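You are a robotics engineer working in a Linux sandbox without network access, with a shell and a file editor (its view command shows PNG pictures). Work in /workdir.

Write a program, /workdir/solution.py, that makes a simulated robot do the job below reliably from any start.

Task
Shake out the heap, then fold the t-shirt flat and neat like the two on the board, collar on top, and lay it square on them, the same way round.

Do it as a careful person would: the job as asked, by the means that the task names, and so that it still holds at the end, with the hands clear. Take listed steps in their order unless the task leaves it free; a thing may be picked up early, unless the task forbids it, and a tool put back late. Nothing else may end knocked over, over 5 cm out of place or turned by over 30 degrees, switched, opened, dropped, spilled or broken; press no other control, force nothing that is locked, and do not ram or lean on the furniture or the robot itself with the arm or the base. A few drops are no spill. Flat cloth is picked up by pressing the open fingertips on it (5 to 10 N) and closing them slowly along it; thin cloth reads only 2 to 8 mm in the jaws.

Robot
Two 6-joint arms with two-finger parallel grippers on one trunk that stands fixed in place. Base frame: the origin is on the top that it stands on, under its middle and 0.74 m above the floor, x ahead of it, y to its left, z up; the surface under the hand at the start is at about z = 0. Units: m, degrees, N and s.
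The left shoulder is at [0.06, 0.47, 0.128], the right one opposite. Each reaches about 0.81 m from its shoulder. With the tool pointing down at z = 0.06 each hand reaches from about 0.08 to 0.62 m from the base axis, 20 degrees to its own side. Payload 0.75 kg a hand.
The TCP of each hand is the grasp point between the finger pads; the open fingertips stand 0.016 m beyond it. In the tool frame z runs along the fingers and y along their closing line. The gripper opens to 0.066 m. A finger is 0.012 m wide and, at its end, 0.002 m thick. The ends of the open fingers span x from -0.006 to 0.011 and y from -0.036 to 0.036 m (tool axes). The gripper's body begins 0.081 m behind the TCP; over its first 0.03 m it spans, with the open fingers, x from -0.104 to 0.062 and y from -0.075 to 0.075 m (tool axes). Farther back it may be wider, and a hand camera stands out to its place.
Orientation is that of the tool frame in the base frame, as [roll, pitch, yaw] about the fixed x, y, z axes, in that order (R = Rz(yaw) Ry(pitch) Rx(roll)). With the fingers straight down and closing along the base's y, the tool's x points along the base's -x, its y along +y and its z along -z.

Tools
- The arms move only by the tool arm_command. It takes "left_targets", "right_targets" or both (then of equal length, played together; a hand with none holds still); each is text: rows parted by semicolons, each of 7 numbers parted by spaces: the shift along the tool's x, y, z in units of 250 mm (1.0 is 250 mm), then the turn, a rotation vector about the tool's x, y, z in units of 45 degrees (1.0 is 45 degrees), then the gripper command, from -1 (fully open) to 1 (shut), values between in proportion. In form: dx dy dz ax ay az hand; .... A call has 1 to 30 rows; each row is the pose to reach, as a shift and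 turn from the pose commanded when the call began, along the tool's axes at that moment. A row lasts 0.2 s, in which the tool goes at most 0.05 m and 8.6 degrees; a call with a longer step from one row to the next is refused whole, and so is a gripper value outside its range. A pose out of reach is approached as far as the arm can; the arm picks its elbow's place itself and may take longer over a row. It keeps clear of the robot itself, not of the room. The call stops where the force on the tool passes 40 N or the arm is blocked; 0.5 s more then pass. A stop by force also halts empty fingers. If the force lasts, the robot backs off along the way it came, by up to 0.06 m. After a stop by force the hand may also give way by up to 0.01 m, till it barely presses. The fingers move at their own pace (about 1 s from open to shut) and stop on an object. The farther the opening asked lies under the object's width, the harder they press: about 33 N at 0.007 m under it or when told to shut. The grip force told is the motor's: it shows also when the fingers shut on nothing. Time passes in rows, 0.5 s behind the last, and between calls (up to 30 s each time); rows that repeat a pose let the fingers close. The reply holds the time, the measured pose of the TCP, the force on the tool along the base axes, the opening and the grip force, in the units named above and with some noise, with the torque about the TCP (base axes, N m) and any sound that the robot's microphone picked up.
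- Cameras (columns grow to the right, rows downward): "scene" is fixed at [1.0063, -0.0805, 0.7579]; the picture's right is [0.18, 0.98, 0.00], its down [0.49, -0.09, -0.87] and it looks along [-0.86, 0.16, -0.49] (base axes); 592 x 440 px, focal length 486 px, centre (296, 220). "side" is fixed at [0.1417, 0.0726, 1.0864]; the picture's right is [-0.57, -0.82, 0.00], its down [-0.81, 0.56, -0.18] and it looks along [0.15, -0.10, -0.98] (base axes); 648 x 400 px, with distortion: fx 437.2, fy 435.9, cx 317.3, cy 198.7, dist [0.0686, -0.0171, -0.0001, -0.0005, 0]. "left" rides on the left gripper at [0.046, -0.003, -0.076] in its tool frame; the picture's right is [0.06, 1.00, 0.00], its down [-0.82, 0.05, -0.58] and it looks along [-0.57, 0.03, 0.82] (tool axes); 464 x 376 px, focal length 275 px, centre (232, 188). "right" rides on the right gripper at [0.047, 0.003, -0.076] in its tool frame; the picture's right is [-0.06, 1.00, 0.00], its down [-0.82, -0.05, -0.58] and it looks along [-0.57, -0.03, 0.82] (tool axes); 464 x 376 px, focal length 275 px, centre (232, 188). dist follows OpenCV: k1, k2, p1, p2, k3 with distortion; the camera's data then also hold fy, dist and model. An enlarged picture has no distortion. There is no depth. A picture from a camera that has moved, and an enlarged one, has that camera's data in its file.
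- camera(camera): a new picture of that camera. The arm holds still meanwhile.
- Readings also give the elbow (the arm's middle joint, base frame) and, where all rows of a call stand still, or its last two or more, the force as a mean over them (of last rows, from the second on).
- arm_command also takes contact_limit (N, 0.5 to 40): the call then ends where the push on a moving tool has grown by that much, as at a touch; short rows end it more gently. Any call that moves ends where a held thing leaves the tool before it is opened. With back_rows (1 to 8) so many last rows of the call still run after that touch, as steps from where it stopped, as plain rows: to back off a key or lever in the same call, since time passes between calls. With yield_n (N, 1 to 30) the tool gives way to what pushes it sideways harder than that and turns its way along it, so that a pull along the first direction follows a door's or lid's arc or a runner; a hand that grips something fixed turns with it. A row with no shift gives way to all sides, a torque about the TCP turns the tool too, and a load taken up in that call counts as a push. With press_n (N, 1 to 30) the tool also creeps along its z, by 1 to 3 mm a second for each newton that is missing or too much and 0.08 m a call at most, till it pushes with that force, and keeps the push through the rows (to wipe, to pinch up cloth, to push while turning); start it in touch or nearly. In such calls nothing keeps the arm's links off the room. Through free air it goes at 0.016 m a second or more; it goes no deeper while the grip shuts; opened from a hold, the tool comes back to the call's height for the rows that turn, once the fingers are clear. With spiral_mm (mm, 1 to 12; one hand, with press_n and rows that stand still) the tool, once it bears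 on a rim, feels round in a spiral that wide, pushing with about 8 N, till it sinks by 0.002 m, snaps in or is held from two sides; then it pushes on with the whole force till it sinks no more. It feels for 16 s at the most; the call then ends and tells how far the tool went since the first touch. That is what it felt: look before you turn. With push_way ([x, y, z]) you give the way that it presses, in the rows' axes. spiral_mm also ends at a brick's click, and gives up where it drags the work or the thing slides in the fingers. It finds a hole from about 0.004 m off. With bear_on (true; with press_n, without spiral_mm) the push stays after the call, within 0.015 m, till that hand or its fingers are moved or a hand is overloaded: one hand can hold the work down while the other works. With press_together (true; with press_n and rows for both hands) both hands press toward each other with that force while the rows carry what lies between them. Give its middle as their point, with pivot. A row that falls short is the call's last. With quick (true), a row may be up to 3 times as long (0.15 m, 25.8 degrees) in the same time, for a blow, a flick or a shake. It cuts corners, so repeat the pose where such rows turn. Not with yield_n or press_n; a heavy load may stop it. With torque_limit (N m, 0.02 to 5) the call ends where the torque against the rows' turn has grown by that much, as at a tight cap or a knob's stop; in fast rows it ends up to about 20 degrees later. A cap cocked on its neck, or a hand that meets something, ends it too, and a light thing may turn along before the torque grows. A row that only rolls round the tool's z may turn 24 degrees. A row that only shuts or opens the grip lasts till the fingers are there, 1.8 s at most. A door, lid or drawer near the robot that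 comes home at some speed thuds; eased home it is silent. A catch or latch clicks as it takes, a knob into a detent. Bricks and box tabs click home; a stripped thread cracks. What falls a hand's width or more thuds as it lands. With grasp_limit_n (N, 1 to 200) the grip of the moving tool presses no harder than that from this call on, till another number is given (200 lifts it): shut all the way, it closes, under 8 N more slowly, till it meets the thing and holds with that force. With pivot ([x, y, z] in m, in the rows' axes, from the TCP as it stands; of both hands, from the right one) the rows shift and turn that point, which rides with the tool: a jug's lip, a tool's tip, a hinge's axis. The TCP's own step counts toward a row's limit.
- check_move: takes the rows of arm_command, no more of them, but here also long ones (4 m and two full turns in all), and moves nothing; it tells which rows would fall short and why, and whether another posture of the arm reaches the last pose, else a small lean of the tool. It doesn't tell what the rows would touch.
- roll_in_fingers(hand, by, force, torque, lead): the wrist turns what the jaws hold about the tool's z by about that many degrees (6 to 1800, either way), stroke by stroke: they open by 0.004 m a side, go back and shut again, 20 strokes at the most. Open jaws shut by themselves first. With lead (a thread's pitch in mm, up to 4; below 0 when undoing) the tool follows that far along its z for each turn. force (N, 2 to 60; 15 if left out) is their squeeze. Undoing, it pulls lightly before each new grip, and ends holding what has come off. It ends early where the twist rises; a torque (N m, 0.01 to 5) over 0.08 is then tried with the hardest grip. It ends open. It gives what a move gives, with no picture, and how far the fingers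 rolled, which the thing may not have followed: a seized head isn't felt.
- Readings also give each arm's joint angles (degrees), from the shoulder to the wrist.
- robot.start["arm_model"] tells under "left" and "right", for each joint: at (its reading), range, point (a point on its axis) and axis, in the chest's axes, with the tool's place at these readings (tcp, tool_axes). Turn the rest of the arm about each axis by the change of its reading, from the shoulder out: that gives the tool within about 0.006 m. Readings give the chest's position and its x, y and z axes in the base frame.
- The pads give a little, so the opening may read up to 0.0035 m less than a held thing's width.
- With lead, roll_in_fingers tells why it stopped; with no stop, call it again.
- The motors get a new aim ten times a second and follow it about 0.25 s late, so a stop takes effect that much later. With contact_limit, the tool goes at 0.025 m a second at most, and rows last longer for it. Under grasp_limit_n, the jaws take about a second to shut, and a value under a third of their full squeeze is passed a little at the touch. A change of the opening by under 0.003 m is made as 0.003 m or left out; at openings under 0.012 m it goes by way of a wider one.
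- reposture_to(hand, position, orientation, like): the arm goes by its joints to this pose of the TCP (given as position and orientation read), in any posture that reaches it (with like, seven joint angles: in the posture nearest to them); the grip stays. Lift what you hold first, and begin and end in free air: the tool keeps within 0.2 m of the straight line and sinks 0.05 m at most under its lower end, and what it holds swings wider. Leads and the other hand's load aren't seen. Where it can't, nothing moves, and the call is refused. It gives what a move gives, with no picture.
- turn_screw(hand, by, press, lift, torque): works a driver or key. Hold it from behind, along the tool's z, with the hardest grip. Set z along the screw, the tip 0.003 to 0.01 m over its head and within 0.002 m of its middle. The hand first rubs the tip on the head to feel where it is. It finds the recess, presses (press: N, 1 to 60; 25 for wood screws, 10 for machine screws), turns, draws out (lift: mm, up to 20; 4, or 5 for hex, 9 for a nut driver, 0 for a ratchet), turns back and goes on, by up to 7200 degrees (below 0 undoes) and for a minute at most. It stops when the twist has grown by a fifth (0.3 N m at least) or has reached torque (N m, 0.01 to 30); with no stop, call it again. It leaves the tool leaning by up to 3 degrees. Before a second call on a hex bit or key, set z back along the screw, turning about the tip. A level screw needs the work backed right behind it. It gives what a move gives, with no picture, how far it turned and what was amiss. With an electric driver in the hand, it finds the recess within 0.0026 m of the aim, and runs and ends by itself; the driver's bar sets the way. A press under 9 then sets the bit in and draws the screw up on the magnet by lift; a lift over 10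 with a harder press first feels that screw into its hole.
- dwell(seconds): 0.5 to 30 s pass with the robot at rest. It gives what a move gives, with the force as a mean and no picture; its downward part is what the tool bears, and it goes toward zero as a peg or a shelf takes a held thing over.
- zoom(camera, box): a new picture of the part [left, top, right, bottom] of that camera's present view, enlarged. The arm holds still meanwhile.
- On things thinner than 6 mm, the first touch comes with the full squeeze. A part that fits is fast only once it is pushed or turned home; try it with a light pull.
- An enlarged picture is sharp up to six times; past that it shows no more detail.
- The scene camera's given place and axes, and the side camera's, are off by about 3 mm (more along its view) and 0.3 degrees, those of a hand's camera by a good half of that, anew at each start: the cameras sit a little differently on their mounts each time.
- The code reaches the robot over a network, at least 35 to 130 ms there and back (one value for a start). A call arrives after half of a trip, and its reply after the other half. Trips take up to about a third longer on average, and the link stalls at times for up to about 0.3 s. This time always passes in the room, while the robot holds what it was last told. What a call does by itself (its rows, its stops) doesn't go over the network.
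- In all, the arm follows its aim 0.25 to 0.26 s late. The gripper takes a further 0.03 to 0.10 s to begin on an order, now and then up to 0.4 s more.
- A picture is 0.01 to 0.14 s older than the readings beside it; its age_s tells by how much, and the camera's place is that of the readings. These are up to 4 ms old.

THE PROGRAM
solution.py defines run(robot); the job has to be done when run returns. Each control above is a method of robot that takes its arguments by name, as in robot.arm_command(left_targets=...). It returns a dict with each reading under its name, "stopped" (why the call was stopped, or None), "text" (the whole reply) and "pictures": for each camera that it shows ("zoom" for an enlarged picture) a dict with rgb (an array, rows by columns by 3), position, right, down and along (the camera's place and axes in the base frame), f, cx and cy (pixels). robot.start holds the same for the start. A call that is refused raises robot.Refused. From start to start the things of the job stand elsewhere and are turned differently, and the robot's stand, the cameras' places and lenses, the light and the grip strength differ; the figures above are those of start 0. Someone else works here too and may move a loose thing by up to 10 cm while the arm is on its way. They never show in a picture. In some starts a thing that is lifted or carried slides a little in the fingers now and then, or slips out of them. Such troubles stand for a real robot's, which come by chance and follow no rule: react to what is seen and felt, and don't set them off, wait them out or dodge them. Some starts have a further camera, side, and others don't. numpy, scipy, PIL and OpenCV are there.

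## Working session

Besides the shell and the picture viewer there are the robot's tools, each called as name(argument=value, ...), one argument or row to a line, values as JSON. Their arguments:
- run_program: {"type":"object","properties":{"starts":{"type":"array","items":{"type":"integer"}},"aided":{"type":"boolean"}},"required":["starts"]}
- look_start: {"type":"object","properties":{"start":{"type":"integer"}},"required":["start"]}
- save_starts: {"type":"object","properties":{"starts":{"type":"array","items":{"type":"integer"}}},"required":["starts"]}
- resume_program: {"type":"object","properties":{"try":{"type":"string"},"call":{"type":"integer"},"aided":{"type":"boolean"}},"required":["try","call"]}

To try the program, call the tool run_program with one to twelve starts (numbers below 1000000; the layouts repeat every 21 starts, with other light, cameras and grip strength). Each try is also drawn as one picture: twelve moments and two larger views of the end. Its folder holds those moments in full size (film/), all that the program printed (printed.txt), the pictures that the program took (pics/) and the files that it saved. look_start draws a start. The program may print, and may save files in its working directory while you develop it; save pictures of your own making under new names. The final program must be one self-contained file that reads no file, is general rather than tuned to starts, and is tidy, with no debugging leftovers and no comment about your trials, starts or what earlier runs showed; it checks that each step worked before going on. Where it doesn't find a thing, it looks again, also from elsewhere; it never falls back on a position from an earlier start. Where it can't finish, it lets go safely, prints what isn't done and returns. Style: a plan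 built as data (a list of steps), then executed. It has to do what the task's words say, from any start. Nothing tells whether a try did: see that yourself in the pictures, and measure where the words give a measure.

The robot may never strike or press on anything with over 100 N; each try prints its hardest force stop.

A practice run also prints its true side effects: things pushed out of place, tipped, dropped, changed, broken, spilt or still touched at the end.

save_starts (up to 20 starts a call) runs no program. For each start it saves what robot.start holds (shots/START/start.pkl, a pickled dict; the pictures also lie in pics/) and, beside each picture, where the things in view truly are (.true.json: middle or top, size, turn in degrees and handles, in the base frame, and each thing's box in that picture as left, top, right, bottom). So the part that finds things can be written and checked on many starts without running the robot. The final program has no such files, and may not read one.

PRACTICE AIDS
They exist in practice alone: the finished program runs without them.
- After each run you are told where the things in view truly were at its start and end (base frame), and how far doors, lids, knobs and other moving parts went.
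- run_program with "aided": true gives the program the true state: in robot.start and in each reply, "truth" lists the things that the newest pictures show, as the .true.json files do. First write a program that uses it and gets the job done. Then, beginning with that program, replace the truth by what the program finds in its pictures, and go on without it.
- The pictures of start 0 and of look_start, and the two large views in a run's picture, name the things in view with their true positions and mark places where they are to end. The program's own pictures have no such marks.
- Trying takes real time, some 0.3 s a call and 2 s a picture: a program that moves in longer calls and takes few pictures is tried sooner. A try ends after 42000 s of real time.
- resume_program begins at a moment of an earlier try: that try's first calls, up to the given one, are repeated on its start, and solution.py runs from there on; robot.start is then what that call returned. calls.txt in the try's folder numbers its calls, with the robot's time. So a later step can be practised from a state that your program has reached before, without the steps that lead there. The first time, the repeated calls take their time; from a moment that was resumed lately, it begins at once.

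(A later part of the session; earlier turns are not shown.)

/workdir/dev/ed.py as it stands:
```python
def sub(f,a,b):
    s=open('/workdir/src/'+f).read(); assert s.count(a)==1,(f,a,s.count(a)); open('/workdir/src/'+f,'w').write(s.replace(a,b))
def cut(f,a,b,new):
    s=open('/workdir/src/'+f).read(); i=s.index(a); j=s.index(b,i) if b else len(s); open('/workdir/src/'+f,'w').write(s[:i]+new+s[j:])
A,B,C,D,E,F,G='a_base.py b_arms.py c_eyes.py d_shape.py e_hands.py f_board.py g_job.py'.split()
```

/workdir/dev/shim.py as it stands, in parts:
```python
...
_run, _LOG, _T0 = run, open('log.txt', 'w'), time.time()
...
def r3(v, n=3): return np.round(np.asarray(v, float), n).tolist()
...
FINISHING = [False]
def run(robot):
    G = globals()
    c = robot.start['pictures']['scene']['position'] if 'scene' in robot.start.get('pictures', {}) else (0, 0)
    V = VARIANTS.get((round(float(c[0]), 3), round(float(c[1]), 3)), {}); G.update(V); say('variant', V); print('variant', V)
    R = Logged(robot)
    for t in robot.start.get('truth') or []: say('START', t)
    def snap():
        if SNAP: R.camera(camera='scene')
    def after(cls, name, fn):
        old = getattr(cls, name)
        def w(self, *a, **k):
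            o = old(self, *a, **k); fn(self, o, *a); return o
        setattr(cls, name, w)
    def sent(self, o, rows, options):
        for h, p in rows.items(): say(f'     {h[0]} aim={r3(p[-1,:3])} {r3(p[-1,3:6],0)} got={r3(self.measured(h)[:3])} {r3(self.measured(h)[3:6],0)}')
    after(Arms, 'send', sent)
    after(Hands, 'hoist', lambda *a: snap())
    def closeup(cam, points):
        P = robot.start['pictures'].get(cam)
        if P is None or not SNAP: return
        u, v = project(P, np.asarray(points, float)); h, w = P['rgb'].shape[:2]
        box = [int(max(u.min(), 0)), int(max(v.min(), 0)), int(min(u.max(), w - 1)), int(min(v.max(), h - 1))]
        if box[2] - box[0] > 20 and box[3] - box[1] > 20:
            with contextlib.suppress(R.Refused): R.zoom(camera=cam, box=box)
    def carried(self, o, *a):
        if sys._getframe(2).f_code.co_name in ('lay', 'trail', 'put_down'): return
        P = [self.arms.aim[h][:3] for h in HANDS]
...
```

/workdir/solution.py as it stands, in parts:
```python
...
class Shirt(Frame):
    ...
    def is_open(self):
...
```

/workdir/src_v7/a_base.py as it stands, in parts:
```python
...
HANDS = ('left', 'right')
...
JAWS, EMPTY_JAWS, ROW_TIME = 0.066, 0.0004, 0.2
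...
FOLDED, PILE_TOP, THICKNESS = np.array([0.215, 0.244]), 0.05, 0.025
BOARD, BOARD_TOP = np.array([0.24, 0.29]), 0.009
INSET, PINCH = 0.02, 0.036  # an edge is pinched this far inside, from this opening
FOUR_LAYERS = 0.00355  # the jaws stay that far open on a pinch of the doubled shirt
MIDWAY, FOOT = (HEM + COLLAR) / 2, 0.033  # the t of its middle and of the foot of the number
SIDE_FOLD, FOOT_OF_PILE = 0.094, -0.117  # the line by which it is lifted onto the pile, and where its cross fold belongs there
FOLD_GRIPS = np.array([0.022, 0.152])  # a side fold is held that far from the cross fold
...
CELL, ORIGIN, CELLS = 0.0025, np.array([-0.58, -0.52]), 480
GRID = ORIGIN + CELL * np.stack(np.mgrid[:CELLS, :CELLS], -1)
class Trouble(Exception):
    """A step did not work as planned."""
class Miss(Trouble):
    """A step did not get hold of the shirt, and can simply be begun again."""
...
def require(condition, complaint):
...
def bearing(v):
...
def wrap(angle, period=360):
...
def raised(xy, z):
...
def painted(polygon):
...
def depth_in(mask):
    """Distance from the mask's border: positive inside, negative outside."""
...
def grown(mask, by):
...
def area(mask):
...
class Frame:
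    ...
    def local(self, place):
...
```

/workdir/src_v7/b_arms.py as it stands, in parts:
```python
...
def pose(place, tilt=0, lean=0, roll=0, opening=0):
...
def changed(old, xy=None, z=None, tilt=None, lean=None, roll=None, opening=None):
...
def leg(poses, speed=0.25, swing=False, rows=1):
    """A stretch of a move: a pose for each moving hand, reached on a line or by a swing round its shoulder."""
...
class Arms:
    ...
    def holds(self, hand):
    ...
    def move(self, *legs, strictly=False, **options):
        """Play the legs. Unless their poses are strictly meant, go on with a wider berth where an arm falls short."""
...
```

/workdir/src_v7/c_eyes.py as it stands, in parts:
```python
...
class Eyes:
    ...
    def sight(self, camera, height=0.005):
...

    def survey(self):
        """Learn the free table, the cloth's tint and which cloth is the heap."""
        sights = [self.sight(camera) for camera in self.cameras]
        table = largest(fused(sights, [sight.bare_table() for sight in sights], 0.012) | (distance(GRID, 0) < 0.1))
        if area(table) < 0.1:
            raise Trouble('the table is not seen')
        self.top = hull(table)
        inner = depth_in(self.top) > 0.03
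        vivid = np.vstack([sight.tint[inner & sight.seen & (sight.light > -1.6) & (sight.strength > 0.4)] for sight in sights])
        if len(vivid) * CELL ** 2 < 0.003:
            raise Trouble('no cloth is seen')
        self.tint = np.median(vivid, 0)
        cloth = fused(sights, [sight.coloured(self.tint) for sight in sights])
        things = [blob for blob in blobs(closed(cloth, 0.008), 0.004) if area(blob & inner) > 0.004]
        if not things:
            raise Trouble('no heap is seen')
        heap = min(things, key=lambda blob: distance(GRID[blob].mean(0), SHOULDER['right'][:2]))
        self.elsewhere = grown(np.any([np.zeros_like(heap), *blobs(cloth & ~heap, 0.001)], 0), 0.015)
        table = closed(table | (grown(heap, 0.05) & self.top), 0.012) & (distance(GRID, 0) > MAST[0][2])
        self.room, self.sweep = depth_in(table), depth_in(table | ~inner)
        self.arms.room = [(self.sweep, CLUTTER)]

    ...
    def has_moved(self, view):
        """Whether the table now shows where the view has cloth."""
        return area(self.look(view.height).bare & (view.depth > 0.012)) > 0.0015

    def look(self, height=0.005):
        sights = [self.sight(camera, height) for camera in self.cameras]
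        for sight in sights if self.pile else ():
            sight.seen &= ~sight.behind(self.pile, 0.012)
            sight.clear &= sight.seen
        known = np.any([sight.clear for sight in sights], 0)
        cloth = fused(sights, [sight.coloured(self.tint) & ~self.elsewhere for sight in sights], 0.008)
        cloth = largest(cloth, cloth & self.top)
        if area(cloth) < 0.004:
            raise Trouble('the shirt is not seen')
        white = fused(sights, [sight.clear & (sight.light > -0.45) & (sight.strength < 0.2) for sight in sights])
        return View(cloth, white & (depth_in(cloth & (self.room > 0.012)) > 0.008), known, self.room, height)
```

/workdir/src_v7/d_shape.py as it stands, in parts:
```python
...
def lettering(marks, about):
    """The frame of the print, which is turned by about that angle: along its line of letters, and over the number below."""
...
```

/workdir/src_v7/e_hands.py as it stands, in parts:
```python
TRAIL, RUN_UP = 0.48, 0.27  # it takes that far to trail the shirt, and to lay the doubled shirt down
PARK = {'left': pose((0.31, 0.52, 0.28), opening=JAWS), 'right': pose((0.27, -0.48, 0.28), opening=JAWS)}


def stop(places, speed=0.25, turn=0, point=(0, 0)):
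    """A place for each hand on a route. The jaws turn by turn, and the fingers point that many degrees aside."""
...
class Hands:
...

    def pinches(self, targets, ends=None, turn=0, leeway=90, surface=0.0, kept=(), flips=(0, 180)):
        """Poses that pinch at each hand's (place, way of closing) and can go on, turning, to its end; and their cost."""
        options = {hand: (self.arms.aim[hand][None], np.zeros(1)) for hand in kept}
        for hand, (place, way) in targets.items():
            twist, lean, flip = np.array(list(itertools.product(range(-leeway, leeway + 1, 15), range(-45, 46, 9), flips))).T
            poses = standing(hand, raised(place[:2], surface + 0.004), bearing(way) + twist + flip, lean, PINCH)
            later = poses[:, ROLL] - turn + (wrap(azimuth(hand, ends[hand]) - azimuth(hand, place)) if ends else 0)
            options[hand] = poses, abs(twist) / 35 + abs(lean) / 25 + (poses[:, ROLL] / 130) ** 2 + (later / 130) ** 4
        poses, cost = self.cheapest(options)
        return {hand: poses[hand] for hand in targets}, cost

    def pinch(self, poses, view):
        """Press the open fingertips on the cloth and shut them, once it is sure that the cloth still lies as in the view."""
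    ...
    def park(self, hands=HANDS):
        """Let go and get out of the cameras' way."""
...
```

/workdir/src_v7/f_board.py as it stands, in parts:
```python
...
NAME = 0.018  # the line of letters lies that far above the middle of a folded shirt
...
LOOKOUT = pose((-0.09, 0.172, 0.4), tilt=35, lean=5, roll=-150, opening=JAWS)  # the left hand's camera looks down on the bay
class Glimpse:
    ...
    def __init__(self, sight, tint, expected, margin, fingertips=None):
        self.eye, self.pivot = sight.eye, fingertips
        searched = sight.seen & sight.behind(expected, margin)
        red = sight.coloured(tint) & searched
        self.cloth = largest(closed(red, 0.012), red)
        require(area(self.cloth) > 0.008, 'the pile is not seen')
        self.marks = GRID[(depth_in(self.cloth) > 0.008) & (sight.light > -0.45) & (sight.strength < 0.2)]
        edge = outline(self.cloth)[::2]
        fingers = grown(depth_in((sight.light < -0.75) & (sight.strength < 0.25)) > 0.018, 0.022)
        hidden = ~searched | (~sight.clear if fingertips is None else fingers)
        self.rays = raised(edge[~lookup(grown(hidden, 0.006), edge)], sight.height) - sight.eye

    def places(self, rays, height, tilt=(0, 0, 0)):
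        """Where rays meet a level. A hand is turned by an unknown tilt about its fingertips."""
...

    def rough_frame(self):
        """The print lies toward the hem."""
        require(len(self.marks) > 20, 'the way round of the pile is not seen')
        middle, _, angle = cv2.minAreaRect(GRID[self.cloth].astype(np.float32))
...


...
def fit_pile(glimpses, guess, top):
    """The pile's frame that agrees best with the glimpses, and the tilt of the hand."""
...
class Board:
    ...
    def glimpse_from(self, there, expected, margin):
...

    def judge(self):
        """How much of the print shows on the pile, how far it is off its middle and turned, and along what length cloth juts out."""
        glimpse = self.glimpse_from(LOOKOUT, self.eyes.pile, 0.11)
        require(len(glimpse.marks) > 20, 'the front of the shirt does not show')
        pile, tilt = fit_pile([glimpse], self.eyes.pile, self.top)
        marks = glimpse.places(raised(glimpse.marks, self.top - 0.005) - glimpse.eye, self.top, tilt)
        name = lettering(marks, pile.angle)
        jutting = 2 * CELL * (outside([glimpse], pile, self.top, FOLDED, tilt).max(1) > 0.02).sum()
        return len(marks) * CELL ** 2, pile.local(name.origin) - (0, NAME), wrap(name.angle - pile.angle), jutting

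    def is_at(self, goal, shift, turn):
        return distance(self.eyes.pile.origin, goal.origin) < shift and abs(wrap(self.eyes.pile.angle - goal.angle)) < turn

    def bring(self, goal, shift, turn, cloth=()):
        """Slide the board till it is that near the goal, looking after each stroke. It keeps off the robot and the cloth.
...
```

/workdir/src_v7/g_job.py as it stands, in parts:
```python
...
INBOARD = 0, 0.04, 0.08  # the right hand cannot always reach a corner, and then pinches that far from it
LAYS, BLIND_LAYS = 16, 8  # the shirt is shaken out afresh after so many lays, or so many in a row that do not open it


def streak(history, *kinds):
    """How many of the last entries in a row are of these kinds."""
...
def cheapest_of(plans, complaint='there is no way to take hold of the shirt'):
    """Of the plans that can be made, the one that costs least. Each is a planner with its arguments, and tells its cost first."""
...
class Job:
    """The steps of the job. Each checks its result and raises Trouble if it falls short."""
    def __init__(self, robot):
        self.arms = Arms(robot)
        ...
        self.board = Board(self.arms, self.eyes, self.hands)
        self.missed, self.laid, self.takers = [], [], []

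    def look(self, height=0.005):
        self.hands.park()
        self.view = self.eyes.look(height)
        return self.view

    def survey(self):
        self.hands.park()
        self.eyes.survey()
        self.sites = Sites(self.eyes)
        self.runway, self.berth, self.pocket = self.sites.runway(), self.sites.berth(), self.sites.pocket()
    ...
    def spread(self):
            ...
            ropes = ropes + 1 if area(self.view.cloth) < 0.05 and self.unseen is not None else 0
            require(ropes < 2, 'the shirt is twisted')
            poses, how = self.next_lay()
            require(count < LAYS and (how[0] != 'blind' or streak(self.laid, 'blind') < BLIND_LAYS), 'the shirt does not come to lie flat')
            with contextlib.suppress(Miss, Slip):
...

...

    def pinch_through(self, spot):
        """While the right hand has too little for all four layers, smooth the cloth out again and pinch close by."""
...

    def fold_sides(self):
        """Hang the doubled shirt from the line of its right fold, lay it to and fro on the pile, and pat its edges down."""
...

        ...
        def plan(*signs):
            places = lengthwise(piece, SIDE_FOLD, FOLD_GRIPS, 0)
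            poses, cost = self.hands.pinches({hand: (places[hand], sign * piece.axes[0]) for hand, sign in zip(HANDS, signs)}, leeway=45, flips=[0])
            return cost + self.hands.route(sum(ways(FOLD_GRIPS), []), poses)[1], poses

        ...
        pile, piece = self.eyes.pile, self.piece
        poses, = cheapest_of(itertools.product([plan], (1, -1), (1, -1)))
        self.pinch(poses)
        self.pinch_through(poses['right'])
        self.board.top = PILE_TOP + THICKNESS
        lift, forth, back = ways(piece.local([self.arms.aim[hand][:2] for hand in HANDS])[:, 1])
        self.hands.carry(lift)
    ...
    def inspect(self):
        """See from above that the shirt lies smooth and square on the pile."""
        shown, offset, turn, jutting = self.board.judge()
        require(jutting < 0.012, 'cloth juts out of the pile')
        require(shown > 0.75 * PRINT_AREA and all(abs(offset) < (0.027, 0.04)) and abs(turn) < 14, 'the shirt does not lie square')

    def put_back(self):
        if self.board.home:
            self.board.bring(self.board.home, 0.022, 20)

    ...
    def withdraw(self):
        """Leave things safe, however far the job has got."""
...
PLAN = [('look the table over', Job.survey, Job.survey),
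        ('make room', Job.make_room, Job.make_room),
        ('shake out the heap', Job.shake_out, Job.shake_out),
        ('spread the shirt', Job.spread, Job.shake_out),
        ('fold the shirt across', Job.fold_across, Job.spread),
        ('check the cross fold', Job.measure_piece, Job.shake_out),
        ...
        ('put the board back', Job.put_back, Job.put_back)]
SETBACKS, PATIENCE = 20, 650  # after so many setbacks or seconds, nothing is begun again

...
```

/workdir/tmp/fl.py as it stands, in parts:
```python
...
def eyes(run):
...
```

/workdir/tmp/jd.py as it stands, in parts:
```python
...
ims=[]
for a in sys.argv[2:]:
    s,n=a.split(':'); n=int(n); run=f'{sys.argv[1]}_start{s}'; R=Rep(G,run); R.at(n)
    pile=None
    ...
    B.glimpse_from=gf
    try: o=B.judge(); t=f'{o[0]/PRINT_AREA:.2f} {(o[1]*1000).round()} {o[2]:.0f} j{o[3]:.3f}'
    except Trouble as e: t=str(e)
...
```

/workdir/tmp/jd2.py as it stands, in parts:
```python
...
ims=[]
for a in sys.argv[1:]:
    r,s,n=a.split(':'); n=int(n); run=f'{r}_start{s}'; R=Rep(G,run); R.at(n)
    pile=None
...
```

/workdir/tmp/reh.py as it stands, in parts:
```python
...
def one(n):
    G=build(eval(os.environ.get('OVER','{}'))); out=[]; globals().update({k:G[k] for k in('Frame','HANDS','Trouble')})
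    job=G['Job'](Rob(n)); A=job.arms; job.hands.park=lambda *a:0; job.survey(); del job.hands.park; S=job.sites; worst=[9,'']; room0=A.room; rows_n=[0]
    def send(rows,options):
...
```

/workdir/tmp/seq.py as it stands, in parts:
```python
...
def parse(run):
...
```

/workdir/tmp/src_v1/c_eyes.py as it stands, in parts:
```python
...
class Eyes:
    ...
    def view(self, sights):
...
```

```bash
cd /workdir; cat > tmp/e18.py <<'E'
from ed import *
sub(A,"""INSET, PINCH = 0.02, 0.036  # an edge is pinched this far inside, from this opening
FOUR_LAYERS = 0.00355  # the jaws stay that far open on a pinch of the doubled shirt
""","""INSET, PINCH = 0.02, 0.036  # an edge is pinched this far inside, from this opening
DEEP_PINCH, FOUR_LAYERS = 0.055, 0.0047  # the doubled shirt is pinched from this opening, and keeps the jaws that far apart
""")
sub(A,"SIDE_FOLD, FOOT_OF_PILE = 0.094,","SIDE_FOLD, FOOT_OF_PILE = 0.099,")
sub(E,"kept=(), flips=(0, 180)):","kept=(), flips=(0, 180), opening=PINCH):")
sub(E,"bearing(way) + twist + flip, lean, PINCH)","bearing(way) + twist + flip, lean, opening)")
sub(E,"""opening=JAWS)}

""","""opening=JAWS)}
OVERLOOK = pose((0.16, -0.22, 0.4), opening=JAWS)  # the right hand's camera looks down on the middle of the table

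""")
# eyes
sub(C,'''    def survey(self):
        """Learn the free table, the cloth's tint and which cloth is the heap."""
        sights = [self.sight(camera) for camera in self.cameras]
''','''    def survey(self, extra=()):
        """Learn the free table, the cloth's tint and which cloth is the heap."""
        sights = [self.sight(camera) for camera in (*extra, *self.cameras)]
''')
sub(C,"""        if area(table) < 0.1:
            raise Trouble('the table is not seen')
""","""        require(area(table) > 0.1, 'the table is not seen')
""")
sub(C,"""        if len(vivid) * CELL ** 2 < 0.003:
            raise Trouble('no cloth is seen')
""","""        require(len(vivid) * CELL ** 2 > 0.003, 'no cloth is seen')
""")
sub(C,"""        if not things:
            raise Trouble('no heap is seen')
""","""        require(things, 'no heap is seen')
""")
sub(C,"""        if area(cloth) < 0.004:
            raise Trouble('the shirt is not seen')
""","""        require(area(cloth) > 0.004, 'the shirt is not seen')
""")
sub(C,"""        return area(self.look(view.height).bare & (view.depth > 0.012)) > 0.0015

    def look(self, height=0.005):
        sights = [self.sight(camera, height) for camera in self.cameras]
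""","""        try:
            return area(self.look(view.height).bare & (view.depth > 0.012)) > 0.0015
        except Trouble:
            return False

    def look(self, height=0.005, extra=()):
        sights = [self.sight(camera, height) for camera in (*extra, *self.cameras)]
""")
# board
sub(F,"self.eye, self.pivot = sight.eye, fingertips","self.eye, self.light, self.pivot = sight.eye, sight.light, fingertips")
sub(F,'''    def rough_frame(self):''','''    def creasing(self, name):
        """How unevenly the cloth is lit below the line of letters."""
        plain = (depth_in(self.cloth) > 0.012) & ~grown(painted(cv2.convexHull(self.marks.astype(np.float32))[:, 0]), 0.008)
        shade, weight = (cv2.GaussianBlur(field * plain, (0, 0), 8) for field in (self.light, 1.0))
        plain &= name.local(GRID)[..., 1] < 0.01
        return abs(cv2.GaussianBlur(self.light, (0, 0), 0.8)[plain] - shade[plain] / weight[plain]).sum() / max(plain.sum(), 1)

    def rough_frame(self):''')
cut(F,"    def judge(self):","    def is_at(",'''    def judge(self):
        """From above: how much of the print shows, how far it is off the pile's middle and turned, the pile's size and its creasing."""
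        glimpse = self.glimpse_from(LOOKOUT, self.eyes.pile, 0.11)
        require(len(glimpse.marks) > 20, 'the front of the shirt does not show')
        pile, tilt = fit_pile([glimpse], self.eyes.pile, self.top)
        name = lettering(glimpse.places(raised(glimpse.marks, self.top - 0.005) - glimpse.eye, self.top, tilt), pile.angle)
        size = np.ptp(np.percentile(self.eyes.pile.local(glimpse.places(glimpse.rays, PILE_TOP, tilt)), (1, 99), 0), axis=0)
        creasing = glimpse.creasing(lettering(glimpse.marks, pile.angle))
        return len(glimpse.marks) * CELL ** 2, pile.local(name.origin) - (0, NAME), wrap(name.angle - pile.angle), size, creasing

''')
# job
sub(G,'''        self.missed, self.laid, self.takers = [], [], []

    def look(self, height=0.005):
        self.hands.park()
        self.view = self.eyes.look(height)
        return self.view

    def survey(self):
        self.hands.park()
        self.eyes.survey()
''','''        self.missed, self.laid, self.takers, self.retakes = [], [], [], 0

    def is_late(self):
        return self.arms.reading['time_s'] > PATIENCE

    def search(self, how, *arguments):
        """Search with the fixed cameras and, if they find nothing, again with the right hand's from above the table."""
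        self.hands.park()
        with contextlib.suppress(Trouble):
            return how(*arguments)
        self.arms.move(leg({'right': OVERLOOK}, 0.5, swing=True), leg({'right': OVERLOOK}, rows=2))
        return how(*arguments, extra=['right'])

    def look(self, height=0.005):
        self.view = self.search(self.eyes.look, height)
        return self.view

    def survey(self):
        self.search(self.eyes.survey)
''')
sub(G,"""            require(ropes < 2, 'the shirt is twisted')
""","""            require(ropes < 2, 'the shirt is twisted')
            require(not self.is_late(), 'it takes too long')
""")
cut(G,"    def pinch_through(self, spot):","    def fold_sides(self):",'''    def pinch_through(self, poses):
        """Pinch the doubled shirt and raise it a little. If the right hand has too little for all four layers, smooth the cloth out again."""
        def level(z):
            return leg({hand: changed(self.arms.aim[hand], z=z) for hand in HANDS}, 0.1)

        self.pinch(poses)
        with contextlib.suppress(Trouble):
            self.arms.move(level(0.035), dict(level(0.035), rows=2), strictly=True)
        if self.holds_all_layers() or self.retakes == RETAKES:
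            return
        self.retakes += 1
        self.arms.move(level(0.008), strictly=True)
        self.arms.move(leg({hand: changed(self.arms.aim[hand], opening=DEEP_PINCH) for hand in HANDS}), press_n=7)
        raise Miss('not all the layers were caught')

'''.replace("self.holds_all_layers()","self.arms.holds('left') and self.arms.reading['right_opening'] > FOUR_LAYERS"))
sub(G,"""            poses, cost = self.hands.pinches({hand: (places[hand], sign * piece.axes[0]) for hand, sign in zip(HANDS, signs)}, leeway=45, flips=[0])
""","""            targets = {hand: (places[hand], sign * piece.axes[0]) for hand, sign in zip(HANDS, signs)}
            poses, cost = self.hands.pinches(targets, leeway=45, flips=[0], opening=DEEP_PINCH)
""")
sub(G,"""        poses, = cheapest_of(itertools.product([plan], (1, -1), (1, -1)))
        self.pinch(poses)
        self.pinch_through(poses['right'])
        self.board.top = PILE_TOP + THICKNESS
""","""        self.pinch_through(*cheapest_of(itertools.product([plan], (1, -1), (1, -1))))
        self.board.top, self.retakes = PILE_TOP + THICKNESS, 0
""")
sub(G,"""        shown, offset, turn, jutting = self.board.judge()
        require(jutting < 0.012, 'cloth juts out of the pile')
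""","""        shown, offset, turn, size, creasing = self.board.judge()
        require(all(size < FOLDED + 0.032), 'cloth juts out of the pile')
        require(creasing < 0.036, 'the shirt is creased')
""")
sub(G,"self.board.bring(self.board.home, 0.022, 20)","self.board.bring(self.board.home, 0.027, 20)")
sub(G,"""that do not open it
""","""that do not open it
RETAKES = 2  # the doubled shirt is pinched anew so many times at the most
SETBACKS, PATIENCE = 20, 400  # the job is given up after so many setbacks, or if the shirt is still to be spread after so many seconds
""")
cut(G,"SETBACKS, PATIENCE = 20, 650",None,'''

def run(robot):
    job, steps, index, setbacks = Job(robot), [step for _, step, _ in PLAN], 0, 0
    while index < len(PLAN):
        name, step, fallback = PLAN[index]
        print(f"{job.arms.reading['time_s']:.0f} s: {name}")
        try:
            step(job)
            index += 1
        except Trouble as trouble:
            print(f'Could not {name}: {trouble}.')
            again, setbacks = index if isinstance(trouble, Miss) else steps.index(fallback), setbacks + 1
            if setbacks > SETBACKS or again <= steps.index(Job.spread) and job.is_late():
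                break
            index = again
    job.withdraw()
    print('Not done: ' + ', '.join(name for name, *_ in PLAN[index:]) + '.' if index < len(PLAN) else 'Done.')
''')
E
PYTHONPATH=dev python tmp/e18.py; cat dev/shim.py; grep -n "def leg" -A4 src/b_arms.py
```

```text
# ---- development shim
import json, sys, time, traceback
_run, _LOG, _T0 = run, open('log.txt', 'w'), time.time()
def say(*a): print(*a, file=_LOG, flush=True)
def r3(v, n=3): return np.round(np.asarray(v, float), n).tolist()
class TimeUp(BaseException): pass
class Logged:
    def __init__(s, robot):
        s.r, s.start, s.Refused, s.n, s.cpu, s.t, s.last = robot, robot.start, robot.Refused, 0, time.process_time(), 0, robot.start
    def __getattr__(s, name):
        def call(**k):
            if time.time() - _T0 > CAP * 60 and not FINISHING[0]: raise TimeUp()
            cpu = time.process_time() - s.cpu; s.n += 1
            try: r = getattr(s.r, name)(**k)
            except s.Refused as e: s.n -= 1; say('REFUSED', name, e); raise
            finally: s.cpu = time.process_time()
            s.t = r.get('time_s', s.t); s.last = r
            where = '/'.join(f.name for f in traceback.extract_stack()[:-1] if f.name not in ('run', 'call', 'send', 'move', '<module>', 'w', '<listcomp>', 'co2', 'p2'))
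            where = where.split('/')[-3:]
            o = f"[{s.n} t={s.t:.1f} w={time.time()-_T0:.0f} cpu={cpu:.2f}] {name} {'/'.join(where)} " + ' '.join(f'{a}={v.count(";")+1 if a.endswith("targets") else v}' for a, v in k.items())
            for cam, p in (r.get('pictures') or {}).items() if name in ('camera', 'zoom') else ():
                cam = cam if name == 'camera' else 'z' + k['camera']
                cv2.imwrite(f'my{s.n:03d}_{cam}.png', p['rgb'][..., ::-1]); json.dump({a: np.asarray(v).tolist() for a, v in p.items() if a != 'rgb'}, open(f'my{s.n:03d}_{cam}.json', 'w'))
            if r.get('stopped'): o += f" STOP={r['stopped']}"
            for h in HANDS:
                if h + '_targets' in k:
                    o += f"\n     {h[0]} p={r[h+'_position']} o={r[h+'_orientation']} F={r[h+'_contact_force']} op={r[h+'_opening']} gf={r[h+'_grip_force']} q={[round(q) for q in r[h+'_joint angles']]}"
            if name == 'arm_command':
                extra = [l for l in r['text'].splitlines() if not l.startswith(('left_', 'right_', 'time_s', 'chest')) and l.strip()]
                if extra: o += '\n     TEXT ' + ' | '.join(extra)[:400]
            say(o)
            for t in r.get('truth') or []:
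                if t['name'].endswith('t-shirt') and 'own_corners' in t and (name not in ('camera', 'zoom') or k['camera'] != 'side'):
                    say('     TRUTH', json.dumps({a: t.get(a) for a in ('own_corners', 'neck', 'top_z', 'lies_open')}))
            return r
        return call
FINISHING = [False]
def run(robot):
    G = globals()
    c = robot.start['pictures']['scene']['position'] if 'scene' in robot.start.get('pictures', {}) else (0, 0)
    V = VARIANTS.get((round(float(c[0]), 3), round(float(c[1]), 3)), {}); G.update(V); say('variant', V); print('variant', V)
    R = Logged(robot)
    for t in robot.start.get('truth') or []: say('START', t)
    def snap():
        if SNAP: R.camera(camera='scene')
    def after(cls, name, fn):
        old = getattr(cls, name)
        def w(self, *a, **k):
            o = old(self, *a, **k); fn(self, o, *a); return o
        setattr(cls, name, w)
    def sent(self, o, rows, options):
        for h, p in rows.items(): say(f'     {h[0]} aim={r3(p[-1,:3])} {r3(p[-1,3:6],0)} got={r3(self.measured(h)[:3])} {r3(self.measured(h)[3:6],0)}')
    after(Arms, 'send', sent)
    after(Hands, 'hoist', lambda *a: snap())
    def closeup(cam, points):
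        P = robot.start['pictures'].get(cam)
        if P is None or not SNAP: return
        u, v = project(P, np.asarray(points, float)); h, w = P['rgb'].shape[:2]
        box = [int(max(u.min(), 0)), int(max(v.min(), 0)), int(min(u.max(), w - 1)), int(min(v.max(), h - 1))]
        if box[2] - box[0] > 20 and box[3] - box[1] > 20:
            with contextlib.suppress(R.Refused): R.zoom(camera=cam, box=box)
    def carried(self, o, *a):
        if sys._getframe(2).f_code.co_name in ('lay', 'trail', 'put_down'): return
        P = [self.arms.aim[h][:3] for h in HANDS]
        closeup('scene', [p * (1, 1, k) + (x, y, 0.05 * k) for p in P for k in (0, 1) for x in (-.16, .16) for y in (-.12, .12)])
    after(Hands, 'carry', carried)
    def portrait(s, near=True):
        p = s.eyes.pile
        for cam in ('side', 'scene'): closeup(cam, [raised(c, z) for c in corners(p, BOARD + 0.08) for z in (0, 0.09)])
        if SNAP and near:
            with contextlib.suppress(Trouble): s.glimpse(p, 0.1, 0.1, 0.27)
            for t in R.last.get('truth') or []: say('  NOW', t)
    after(Job, 'put_back', lambda s, o: s.board.top > PILE_TOP and portrait(s.board))
    before0 = Board.pat
    def pat2(s, *a):
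        s.hands.park(); portrait(s, near=False); return before0(s, *a)
    Board.pat = pat2
    after(Job, 'measure_piece', lambda s, o: closeup('side', [raised(s.piece.place((a, b)), 0) for a in (-.3, .3) for b in (-.04, .29)]))
    after(Shirt, '__init__', lambda s, o, *a: say(f'  SHIRT n={R.n} o={r3(s.origin)} a={s.angle:.1f} up={s.face_up} shown={s.shown:.2f} lack={s.lacking:.2f} cov={s.covered:.2f} stray={s.stray:.2f} open={s.is_open()}'))
    after(Job, 'survey', lambda s, o: say('  SITES', *[f'{r3(f.origin)} {f.angle}' for f in (s.runway, s.berth, s.pocket)]))
    co = G['cheapest_of']
    def co2(plans, *m):
        why = []
        def p2(plan, *c):
            tag = plan.__name__ + ':' + ','.join('-' if a is None else ('H' if a.is_hem else 'q' if a.is_square else 'o') if isinstance(a, Tip) else str(a) for a in c)
            try: o = plan(*c); why.append((round(float(o[0]), 1), tag)); return o
            except Trouble as e: why.append((999, tag + ' ' + str(e)[-12:])); raise
        try: return co([(p2, *p) for p in plans], *m)
        finally: say('  CHOICE', sys._getframe(1).f_code.co_name, sorted(why)[:4], [w[1] for w in why if w[0] == 999 and ('side' in w[1] or 'H,H' in w[1])][:4])
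    G['cheapest_of'] = co2
    def before(cls, name, fn):
        old = getattr(cls, name)
        def w(self, *a, **k):
            fn(self, *a); return old(self, *a, **k)
        setattr(cls, name, w)
    before(Job, 'lay', lambda s, kind, landing, *a: say(f"  LAY n={R.n} t={R.t:.0f} {kind} {a[:3]}"))
    bm = Job.by_middle
    def bm2(s):
        try: return bm(s)
        except Trouble as e: say('  MIDDLE', e); raise
    Job.by_middle = bm2
    def piled(s, o, p):
        if TRUE and 'truth' in R.last and not any('board' in t['name'] for t in R.last['truth']): sys._getframe(2).f_locals['self'].glimpse(p, 0.1, 0.2, 0.27)
        T = sorted((t for t in R.last.get('truth') or [] if 'own_corners' not in t and 'tub' not in t['name']), key=lambda t: -t['centre'][2])
        say(f'  PILE n={R.n} {r3(p.origin)} {p.angle:.1f}', *[f"| {t['name'][:1]} {r3((p.origin - t['centre'][:2]) * 1000, 0)} {wrap(p.angle - t['yaw'] - 90):.0f}" for t in T])
    after(Eyes, 'note_pile', piled)
    after(Strokes, 'poses', lambda s, o, k, fr: say(f'  STROKE ({-s.hitches[k].imag:.2f},{s.hitches[k].real:.2f}) {s.ways[k]:.0f}x{len(fr)-1} -> {r3(fr[-1].origin)} {fr[-1].angle:.1f}'))
    after(Board, 'rim_place', lambda s, o, h, z: say(f'  RIM n={R.n} shift={r3(s.eyes.pile.axes @ (o - s.eyes.pile.place(h)))} tip={r3(s.eyes.pile.axes @ (s.arms.measured("left")[:2] - o))} z={s.arms.measured("left")[Z]:.3f}', *[f"{t['name'][:1]}={t['centre'][:2]},{t['yaw'] + 90}" for t in R.last.get('truth') or [] if 'board' in t['name'] or 'folded' in t['name']]))
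    bo = G['borders']
    def bo2(v, f, axis, lines):
        o = bo(v, f, axis, lines); say(f'  BORDERS n={R.n} axis={axis} {r3(np.asarray(o)[:, ::max(len(lines) // 3, 1)])}'); return o
    G['borders'] = bo2
    after(Job, 'measure_piece', lambda s, o: say(f'  PIECE {r3(s.piece.origin)} {s.piece.angle:.1f} length={s.length:.3f}'))
    def judged(s, o):
        say(f'  JUDGE n={R.n} shown={o[0] / PRINT_AREA:.2f} off={r3(o[1])} turn={o[2]:.1f} jut={o[3]:.3f}'); portrait(s)
    after(Board, 'judge', judged)
    req = G['require']
    def soft(c, m):
        if not c and sys._getframe(1).f_code.co_name in SOFT: say('  SOFT', m); print('soft:', m)
        else: req(c, m)
    G['require'] = soft
    def staged(name, fn):
        def w(job):
            say(f'== {name} t={R.t:.0f} n={R.n}')
            try: fn(job)
            except Trouble as e:
                say('  TROUBLE', e, '/'.join(f'{f.name}:{f.lineno}' for f in traceback.extract_tb(e.__traceback__)[1:])); print(f't={R.t:.0f} n={R.n}', end=' '); snap(); raise
        return w
    new = {fn: staged(name, getattr(Job, fn.__name__)) for name, fn, _ in PLAN}
    PLAN[:] = [(name, new[fn], new[back]) for name, fn, back in PLAN]
    try: _run(R)
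    except TimeUp: print('TIME UP'); say('TIME UP')
    except Exception: say(traceback.format_exc()); print(traceback.format_exc()[-600:])
    FINISHING[0] = True
    for cam in robot.start['pictures']:
        if cam in ('side', 'scene'): R.camera(camera=cam)
    print(f't={R.t:.0f} calls={R.n} wall={(time.time()-_T0)/60:.0f} min')
85:def leg(poses, speed=0.25, swing=False, rows=1):
86-    """A stretch of a move: a pose for each moving hand, reached on a line or by a swing round its shoulder."""
87-    return dict(poses=poses, speed=speed, swing=swing, rows=rows)
88-
89-
```

```bash
cd /workdir; python - <<'E'
s=open('dev/shim.py').read()
s=s.replace("turn={o[2]:.1f} jut={o[3]:.3f}","turn={o[2]:.1f} size={r3(o[3])} crease={o[4]:.3f}")
s=s.replace("    try: _run(R)\n","    Job.spread = new[Job.spread]\n    try: _run(R)\n")
open('dev/shim.py','w').write(s)
s=open('tmp/jd.py').read()
s=s.replace("for a in sys.argv[2:]:\n    s,n=a.split(':'); n=int(n); run=f'{sys.argv[1]}_start{s}'","for a in sys.argv[1:]:\n    r,s,n=a.split(':'); n=int(n); run=f'{r}_start{s}'").replace("j{o[3]:.3f}","size {(o[3]*1000).round()} crease {o[4]:.3f}")
open('tmp/jd.py','w').write(s)
E
cd tmp; python jd.py $(grep -H JUDGE ../runs/019_start*/log.txt ../runs/023_start*/log.txt | sed -E 's/.*runs.([0-9]+)_start([0-9]+).*n=([0-9]+) .*/\1:\2:\3/') | sort -k1,1 | awk '{print $NF, $0}' | sort -n | cut -d' ' -f2-
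```

```text
019:65:313 1.07 [ 0. -0.] -6 size [214. 262.] crease 0.016
019:78:360 1.09 [-3. -5.] -0 size [225. 251.] crease 0.016
023:86:208 1.00 [-20.  11.] 1 size [220. 257.] crease 0.017
023:89:191 1.04 [4. 6.] -4 size [223. 251.] crease 0.017
019:80:160 1.08 [  3. -24.] -0 size [213. 259.] crease 0.018
023:103:246 0.97 [ 3. 14.] -2 size [238. 244.] crease 0.019
019:70:325 1.02 [-14. -12.] 12 size [219. 264.] crease 0.021
019:69:134 1.06 [8. 3.] 6 size [213. 260.] crease 0.022
023:102:246 1.01 [-1.  4.] 10 size [229. 253.] crease 0.022
019:81:308 1.02 [-11.  -4.] 7 size [218. 260.] crease 0.024
019:71:420 1.05 [  0. -24.] -2 size [224. 256.] crease 0.033
019:77:125 0.99 [-7. -3.] -0 size [241. 302.] crease 0.043
019:74:357 1.16 [-5. -4.] -2 size [264. 295.] crease 0.045
019:67:161 1.04 [ 6. 12.] -11 size [242. 284.] crease 0.048
019:74:124 0.93 [ -9. -23.] 6 size [250. 290.] crease 0.050
019:81:134 0.91 [-0. -9.] 2 size [213. 315.] crease 0.052
019:71:141 1.04 [-18.  -5.] -5 size [257. 291.] crease 0.056
019:72:208 1.06 [ 5. -7.] -8 size [257. 297.] crease 0.056
023:96:142 1.05 [20. 16.] -12 size [227. 279.] crease 0.057
023:99:216 1.00 [-7. -8.] 16 size [222. 252.] crease 0.060
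023:94:172 1.11 [-9. 25.] -4 size [245. 286.] crease 0.066
019:70:137 0.77 [-6. -5.] 9 size [227. 290.] crease 0.076
```

```bash
cd /workdir; python dev/build.py dev CAP=200 && sed -i 's/job.hands.park=lambda \*a:0; job.survey()/job.hands.park=lambda *a:0; job.survey()/' tmp/reh.py && (time MODE="cloth" python tmp/reh.py) 2>&1 | cut -c1-170 | tail -26
```

```text
1692 lines
0 X 25 | [0. 0. 0.] | Z 1
1 X 24 | [0. 0. 0.] | Z -0l:[pat, move][-0.08  0.11  0.12][  9  -2 -15]
2 X 28 | [0. 0. 0.] | Z 5
3 X 24 | [0. 0. 0.] | Z 1
4 X 13 | [0. 0. 0.] | Z 2
5 X 9 | [0. 0. 0.] | Z -0l:[pat, move][-0.07  0.11  0.12][  9  -2 -12]
6 X 25 | [0. 0. 0.] | Z -1l:[pat, move][-0.08  0.11  0.12][  9  -2 -13]
7 X 20 | [0. 0. 0.] | Z 4
8 X 16 | [0. 0. 0.] | Z 6
9 X 19 | [0. 0. 0.] | Z 3
10 X -1r:[park, move][0.16 0.04 0.17][-3 18  7] | [0. 0. 0.] | Z -2r:[pinch, move][0.33 0.03 0.04][-1 -9 81]
11 X 11 | [0. 0. 0.] | Z -1l:[pat, move][-0.08  0.1   0.14][11 -5 -8]
12 X 18 | [0. 0. 0.] | Z 5
13 X 9 | [0. 0. 0.] | Z -0r:[park, move][0.05 0.1  0.17][ 9  0 94]
14 X 25 | [0. 0. 0.] | Z 5
15 X 26 | [0. 0. 0.] | Z 7
16 X 21 | [0. 0. 0.] | Z -1l:[pat, move][-0.08  0.1   0.12][ 17  -5 -17]
17 X -1r:[park, move][0.16 0.04 0.17][-3 18  6] | [0. 0. 0.] | Z 3
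18 X 3 | [0. 0. 0.] | Z 2
19 X 13 | [0. 0. 0.] | Z 0
20 X -0r:[pinch, move][0.11 0.04 0.15][-6 -6 44] | [0. 0. 0.] | Z 2

real	0m25.819s
user	0m48.377s
sys	0m0.382s
```

```bash
cd /workdir; cat sim/whole.py | head -40; (time timeout 560 python sim/whole.py 2 1 "SOFT=('measure_piece','inspect')") 2>&1 | tail -25
```

```text
import sys,os
os.environ['OPENBLAS_NUM_THREADS']='1'
sys.path[:0]=['/workdir/sim','/workdir/tmp']
from fake import Fake
import numpy as np
os.makedirs('/workdir/tmp/w',exist_ok=True); os.chdir('/workdir/tmp/w'); G={}; exec(compile(open('/workdir/solution.py').read(),'solution.py','exec'),G)
G['HEAP_TOP']=.035; G['SETBACKS']=3
for a in sys.argv[3:]: k,v=a.split('=',1); G[k]=eval(v)
r=Fake(int(sys.argv[1]),int(sys.argv[2]),None,ghost=2,bend=.008,comp=.12)
def bring(B,goal,*a): r.move_pile(goal.origin,goal.angle-90); B.locate(goal)
G['Board'].bring=bring; G['Board'].find=lambda B:B.eyes.note_pile(G['Frame'](r.pile[:2],r.pyaw+90))
G['run'](r); print(r.notes,r.score())
1 s: shake out the heap
26 s: spread the shirt
112 s: fold the shirt across
126 s: check the cross fold
soft: the front of the shirt does not show
soft: the shirt is not doubled square
128 s: fetch the board
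128 s: fold the sides under on the pile
soft: the front of the shirt does not show
soft: the shirt is not doubled square
t=139 n=110 Could not fold the sides under on the pile: not all the layers were caught.
139 s: fold the sides under on the pile
soft: the front of the shirt does not show
soft: the shirt is not doubled square
soft: the side of the shirt is not spread
179 s: check the shirt on the pile
soft: the shirt does not lie square
184 s: put the board back
Done.
t=206 calls=172 wall=0 min
[(13.4, 'JOINT JUMP left [-66.  11.  84.  -7.  73.  24.] [-66.  42.  38.  -8.  84.  27.]'), (58.9, 'JOINT JUMP right [ 44.  26.  48.   2.  14. -56.] [  40.   26.   50.   49.   19. -101.]'), (59.1, 'JOINT JUMP right [  40.   26.   50.   49.   19. -101.] [ 44.  24.  56.   2.  15. -56.]'), (59.7, 'JOINT JUMP right [ 44.  26.  48.   2.  14. -56.] [  40.   26.   50.   49.   19. -101.]'), (59.9, 'JOINT JUMP right [  40.   26.   50.   49.   19. -101.] [ 44.  24.  56.   2.  15. -56.]'), (102.6, 'JOINT JUMP right [ 50.  21.  51.   1.  12. -98.] [  46.   21.   52.   46.   18. -142.]'), (102.8, 'JOINT JUMP right [  46.   21.   52.   46.   18. -142.] [ 50.  19.  60.   1.  13. -98.]'), (103.4, 'JOINT JUMP right [ 50.  21.  51.   1.  12. -98.] [  46.   21.   52.   46.   18. -142.]'), (103.6, 'JOINT JUMP right [  46.   21.   52.   46.   18. -142.] [ 50.  19.  60.   1.  13. -98.]')] {'ok': False, 'edges': [162, 235, 219, 266], 'size': [0.288, 0.291], 'neck': [0.246, 0.349], 'up': False, 'fill': np.float64(0.44), 'top': 0.074}

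real	0m29.442s
user	0m29.158s
sys	0m0.310s
```

```bash
cd /workdir; cat > dev/p24.py <<'E'

def p_over(job):
    a = job.look()
    def how(height, extra=()):
        require(extra, 'no')
        cams, job.eyes.cameras = job.eyes.cameras, []
        try: return job.eyes.look(height, extra)
        finally: job.eyes.cameras = cams
    b = job.search(how, 0.005)
    print('fixed', r3(a.middle), area(a.cloth), 'hand', r3(b.middle), area(b.cloth))
    r0 = area(job.eyes.room > 0)
    job.eyes.survey(extra=['right']); print('room', r0, area(job.eyes.room > 0), r3(job.eyes.tint))
Job.p_over = p_over
PLAN[1:] = [('over', p_over, Job.survey)]
E
python dev/build.py dev CAP=8 "TAIL='p24.py'" SNAP=False && sed -i 's/^    Job.spread = new\[Job.spread\]/    Job.spread = new.get(Job.spread)/' solution.py
```

```text
1707 lines
```

run_program(
  starts=[0,3],
  aided=true,
)

```text
start 0: the program ran to its end; ended at 6 s after 13 calls; force stops 0; side effects: none; picture: runs/024_start0/film.png
truly, at the start (base frame, m): junior t-shirt middle [-0.008, -0.164, 0.035], its own corners (two of the hem, then the upper outer ends) [[-0.068, -0.217, 0.002], [-0.027, -0.151, 0.001], [0.073, -0.221, 0.001], [-0.102, -0.155, 0.003]], the middle of its top edge [0.094, -0.136, 0.002], 17% lying open; shirt tub middle [0.428, -0.277, 0.045], turned 36.0 degrees
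truly, at the end (base frame, m): junior t-shirt middle [-0.008, -0.164, 0.035], its own corners (two of the hem, then the upper outer ends) [[-0.068, -0.217, 0.002], [-0.027, -0.151, 0.001], [0.073, -0.221, 0.001], [-0.102, -0.155, 0.003]], the middle of its top edge [0.094, -0.136, 0.002], 17% lying open; shirt tub middle [0.428, -0.277, 0.045], turned 36.0 degrees
variant {}
0 s: look the table over
1 s: over
fixed [-0.018, -0.167] 0.029681250000000003 hand [0.011, -0.094] 0.013775
room 0.6459375 0.63643125 [0.386, -0.253, -0.131]
Done.
t=6 calls=13 wall=0 min

start 3: the program ran to its end; ended at 6 s after 13 calls; force stops 0; side effects: none; picture: runs/024_start3/film.png
truly, at the start (base frame, m): junior t-shirt middle [0.027, -0.199, 0.035], its own corners (two of the hem, then the upper outer ends) [[-0.033, -0.253, 0.002], [0.008, -0.186, 0.001], [0.109, -0.256, 0.001], [-0.067, -0.19, 0.003]], the middle of its top edge [0.13, -0.172, 0.002], 17% lying open; shirt tub middle [0.436, -0.32, 0.045], turned 59.0 degrees
truly, at the end (base frame, m): junior t-shirt middle [0.027, -0.199, 0.035], its own corners (two of the hem, then the upper outer ends) [[-0.033, -0.253, 0.002], [0.008, -0.186, 0.001], [0.109, -0.256, 0.001], [-0.067, -0.19, 0.003]], the middle of its top edge [0.13, -0.172, 0.002], 17% lying open; shirt tub middle [0.436, -0.32, 0.045], turned 59.0 degrees
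variant {}
0 s: look the table over
1 s: over
fixed [0.021, -0.202] 0.028925000000000003 hand [0.089, -0.153] 0.00494375
room 0.50555 0.49496875 [0.429, -0.283, -0.143]
Done.
t=6 calls=13 wall=0 min
```

```bash
cd /workdir; ls runs/024_start0 runs/024_start0/pics; python - <<'E'
import cv2,glob,numpy as np
ims=[cv2.imread(sorted(glob.glob(f'runs/024_start{s}/my*_right.png'))[0]) for s in (0,3)]
cv2.imwrite('tmp/o.png',np.hstack(ims))
E
```

```text
runs/024_start0:
calls.txt
film
film.png
log.txt
my002_side.json
my002_side.png
my003_scene.json
my003_scene.png
my004_side.json
my004_side.png
my005_scene.json
my005_scene.png
my007_right.json
my007_right.png
my008_right.json
my008_right.png
my009_side.json
my009_side.png
my010_scene.json
my010_scene.png
my012_scene.json
my012_scene.png
my013_side.json
my013_side.png
pics
printed.txt
solution.py

runs/024_start0/pics:
000_left.json
000_left.png
000_right.json
000_right.png
000_scene.json
000_scene.png
000_side.json
000_side.png
002_side.json
002_side.png
003_scene.json
003_scene.png
004_side.json
004_side.png
005_scene.json
005_scene.png
007_right.json
007_right.png
008_right.json
008_right.png
009_side.json
009_side.png
010_scene.json
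010_scene.png
012_scene.json
012_scene.png
013_side.json
013_side.png
```

View /workdir/tmp/o.png

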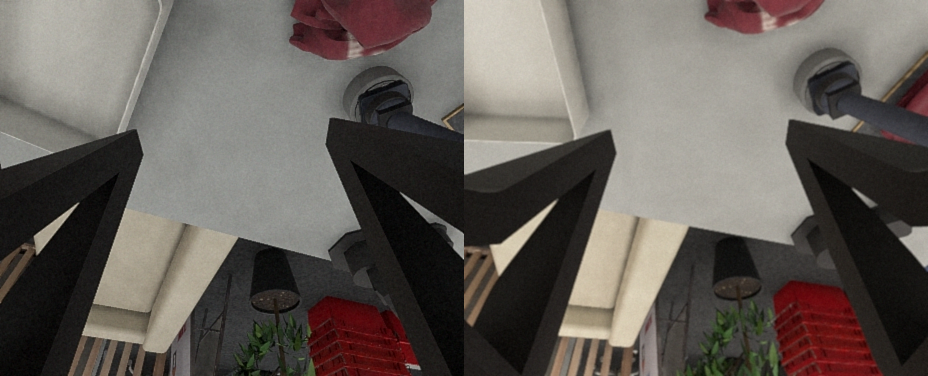

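```bash
cd /workdir; PYTHONPATH=dev python - <<'E'
from ed import *
sub(E,"OVERLOOK = pose((0.16, -0.22, 0.4), opening=JAWS)","OVERLOOK = pose((0.16, -0.17, 0.4), tilt=-18, opening=JAWS)")
E
python dev/build.py final; cat > tmp/unused.py <<'E'
import ast,re,collections
src=open('/workdir/solution.py').read(); T=ast.parse(src)
loads=collections.Counter()
for n in ast.walk(T):
    if isinstance(n,ast.Name) and isinstance(n.ctx,ast.Load): loads[n.id]+=1
    if isinstance(n,ast.Attribute) and isinstance(n.ctx,ast.Load): loads[n.attr]+=1
for n in ast.walk(T):
    if isinstance(n,(ast.FunctionDef,ast.ClassDef)) and not loads[n.name] and n.name not in('run','__init__'): print('unused def',n.name)
    if isinstance(n,ast.Name) and isinstance(n.ctx,ast.Store) and not loads[n.id] and n.id!='_': print('unused name',n.id,n.lineno)
    if isinstance(n,ast.Attribute) and isinstance(n.ctx,ast.Store) and not loads[n.attr]: print('unused attr',n.attr,n.lineno)
    if isinstance(n,ast.FunctionDef):
        used={m.id for m in ast.walk(n) if isinstance(m,ast.Name)}
        for a in n.args.args:
            if a.arg not in used and a.arg!='self': print('unused arg',n.name,a.arg)
print('longest',max(map(len,src.splitlines())), 'open(' in src.replace('is_open(',''))
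E
python tmp/unused.py; python - <<'E'
G={}; exec(open('/workdir/solution.py').read(),G)
import numpy as np
print(G['clearance']('right',G['OVERLOOK'][None],[]))
A=G['tool_axes']('right',G['OVERLOOK'][None])[0]; eye=G['OVERLOOK'][:3]-.016*A[:,2]+A@(.047,0,-.076)
for d in (-.6,0,.3):
    r=A@(np.array((-.57,0,.82))+d*np.array((-.82,0,-.58))); print((eye-r*eye[2]/r[2]).round(2))
E
grep -n '#' solution.py | cut -c1-140 | sed -n 1,60p | awk -F'#' '{print $2}'
```

```text
1547 lines
unused name X 168
unused name Y 168
longest 151 False
[-1.]
[ 0.11 -0.31  0.  ]
[ 0.2  -0.04  0.  ]
[0.26 0.13 0.  ]
 The robot.
 nothing on the table stands higher
 The shirt: half of its body, one sleeve, and the folded ones on the pile.
 from the line of letters on its front to the foot of the number
 an edge is pinched this far inside, from this opening
 the doubled shirt is pinched from this opening, and keeps the jaws that far apart
 the t of its middle and of the foot of the number
 the line by which it is lifted onto the pile, and where its cross fold belongs there
 a side fold is held that far from the cross fold
 by the hem and by the shoulder
 hands that far apart keep the hem or a side taut
 The map of the table: rows run along x, columns along y.
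 beside the mast, where both hands reach the pile
 Poses. A pose is the place of the fingertips, three angles and the opening of the jaws. The tilt leans
 the fingers away from their shoulder, the lean sideways, and the roll turns the hand about them.
 it takes that far to trail the shirt, and to lay the doubled shirt down
 the right hand's camera looks down on the middle of the table
 the pile's outline, which narrows toward its lower end
 the line of letters lies that far above the middle of a folded shirt
 how far a stroke has gone
 a stroke may go astray by that share of its length
 friction holds the board back as if at that radius
 the t of the board's bare rim, beyond the collars
 the left hand's camera looks down on the bay
 how high and how taut the shirt hangs from its middle, and how the fingers lean
 the way down from there, as t and height: the hem trails before it sett
 The way of the hands over the pile, as s and height: down and across, then back over the first layer.
 the right hand cannot always reach a corner, and then pinches that far from it
 the shirt is shaken out afresh after so many lays, or so many in a row that do not open it
 the doubled shirt is pinched anew so many times at the most
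 the job is given up after so many setbacks, or if the shirt is still to be spread after so many seconds
 The steps: what each does, how, and the step to go back to if it goes wrong. After a mere miss a step is begun again.
```

```bash
cd /workdir; python - <<'E'
G={}; exec(open('/workdir/solution.py').read(),G)
import numpy as np
for p,t in [((.16,-.17,.4),-5),((.16,-.17,.36),-10),((.16,-.17,.33),-15),((.12,-.24,.36),-10),((.12,-.24,.38),-6),((.1,-.27,.36),-8),((.1,-.27,.34),-12)]:
    P=G['pose'](p,tilt=t,opening=.066); A=G['tool_axes']('right',P[None])[0]; eye=P[:3]-.016*A[:,2]+A@(.047,0,-.076); o=[]
    for d in (-.65,0,.3):
        r=A@(np.array((-.57,0,.82))+d*np.array((-.82,0,-.58))); o.append((eye-r*eye[2]/r[2]).round(2)[:2])
    print(p,t,G['clearance']('right',P[None],[]).round(3),*o)
E
```

```text
(0.16, -0.17, 0.4) -5 [-1.] [ 0.14 -0.23] [0.24 0.06] [0.31 0.29]
(0.16, -0.17, 0.36) -10 [-1.] [ 0.13 -0.26] [0.22 0.  ] [0.28 0.19]
(0.16, -0.17, 0.33) -15 [-1.] [ 0.12 -0.29] [ 0.2  -0.04] [0.25 0.11]
(0.12, -0.24, 0.36) -10 [-1.] [ 0.1  -0.33] [ 0.17 -0.06] [0.22 0.13]
(0.12, -0.24, 0.38) -6 [-1.] [ 0.1  -0.31] [ 0.18 -0.02] [0.23 0.2 ]
(0.1, -0.27, 0.36) -8 [-1.] [ 0.08 -0.35] [ 0.14 -0.08] [0.18 0.12]
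(0.1, -0.27, 0.34) -12 [-1.] [ 0.08 -0.37] [ 0.13 -0.12] [0.17 0.06]
```

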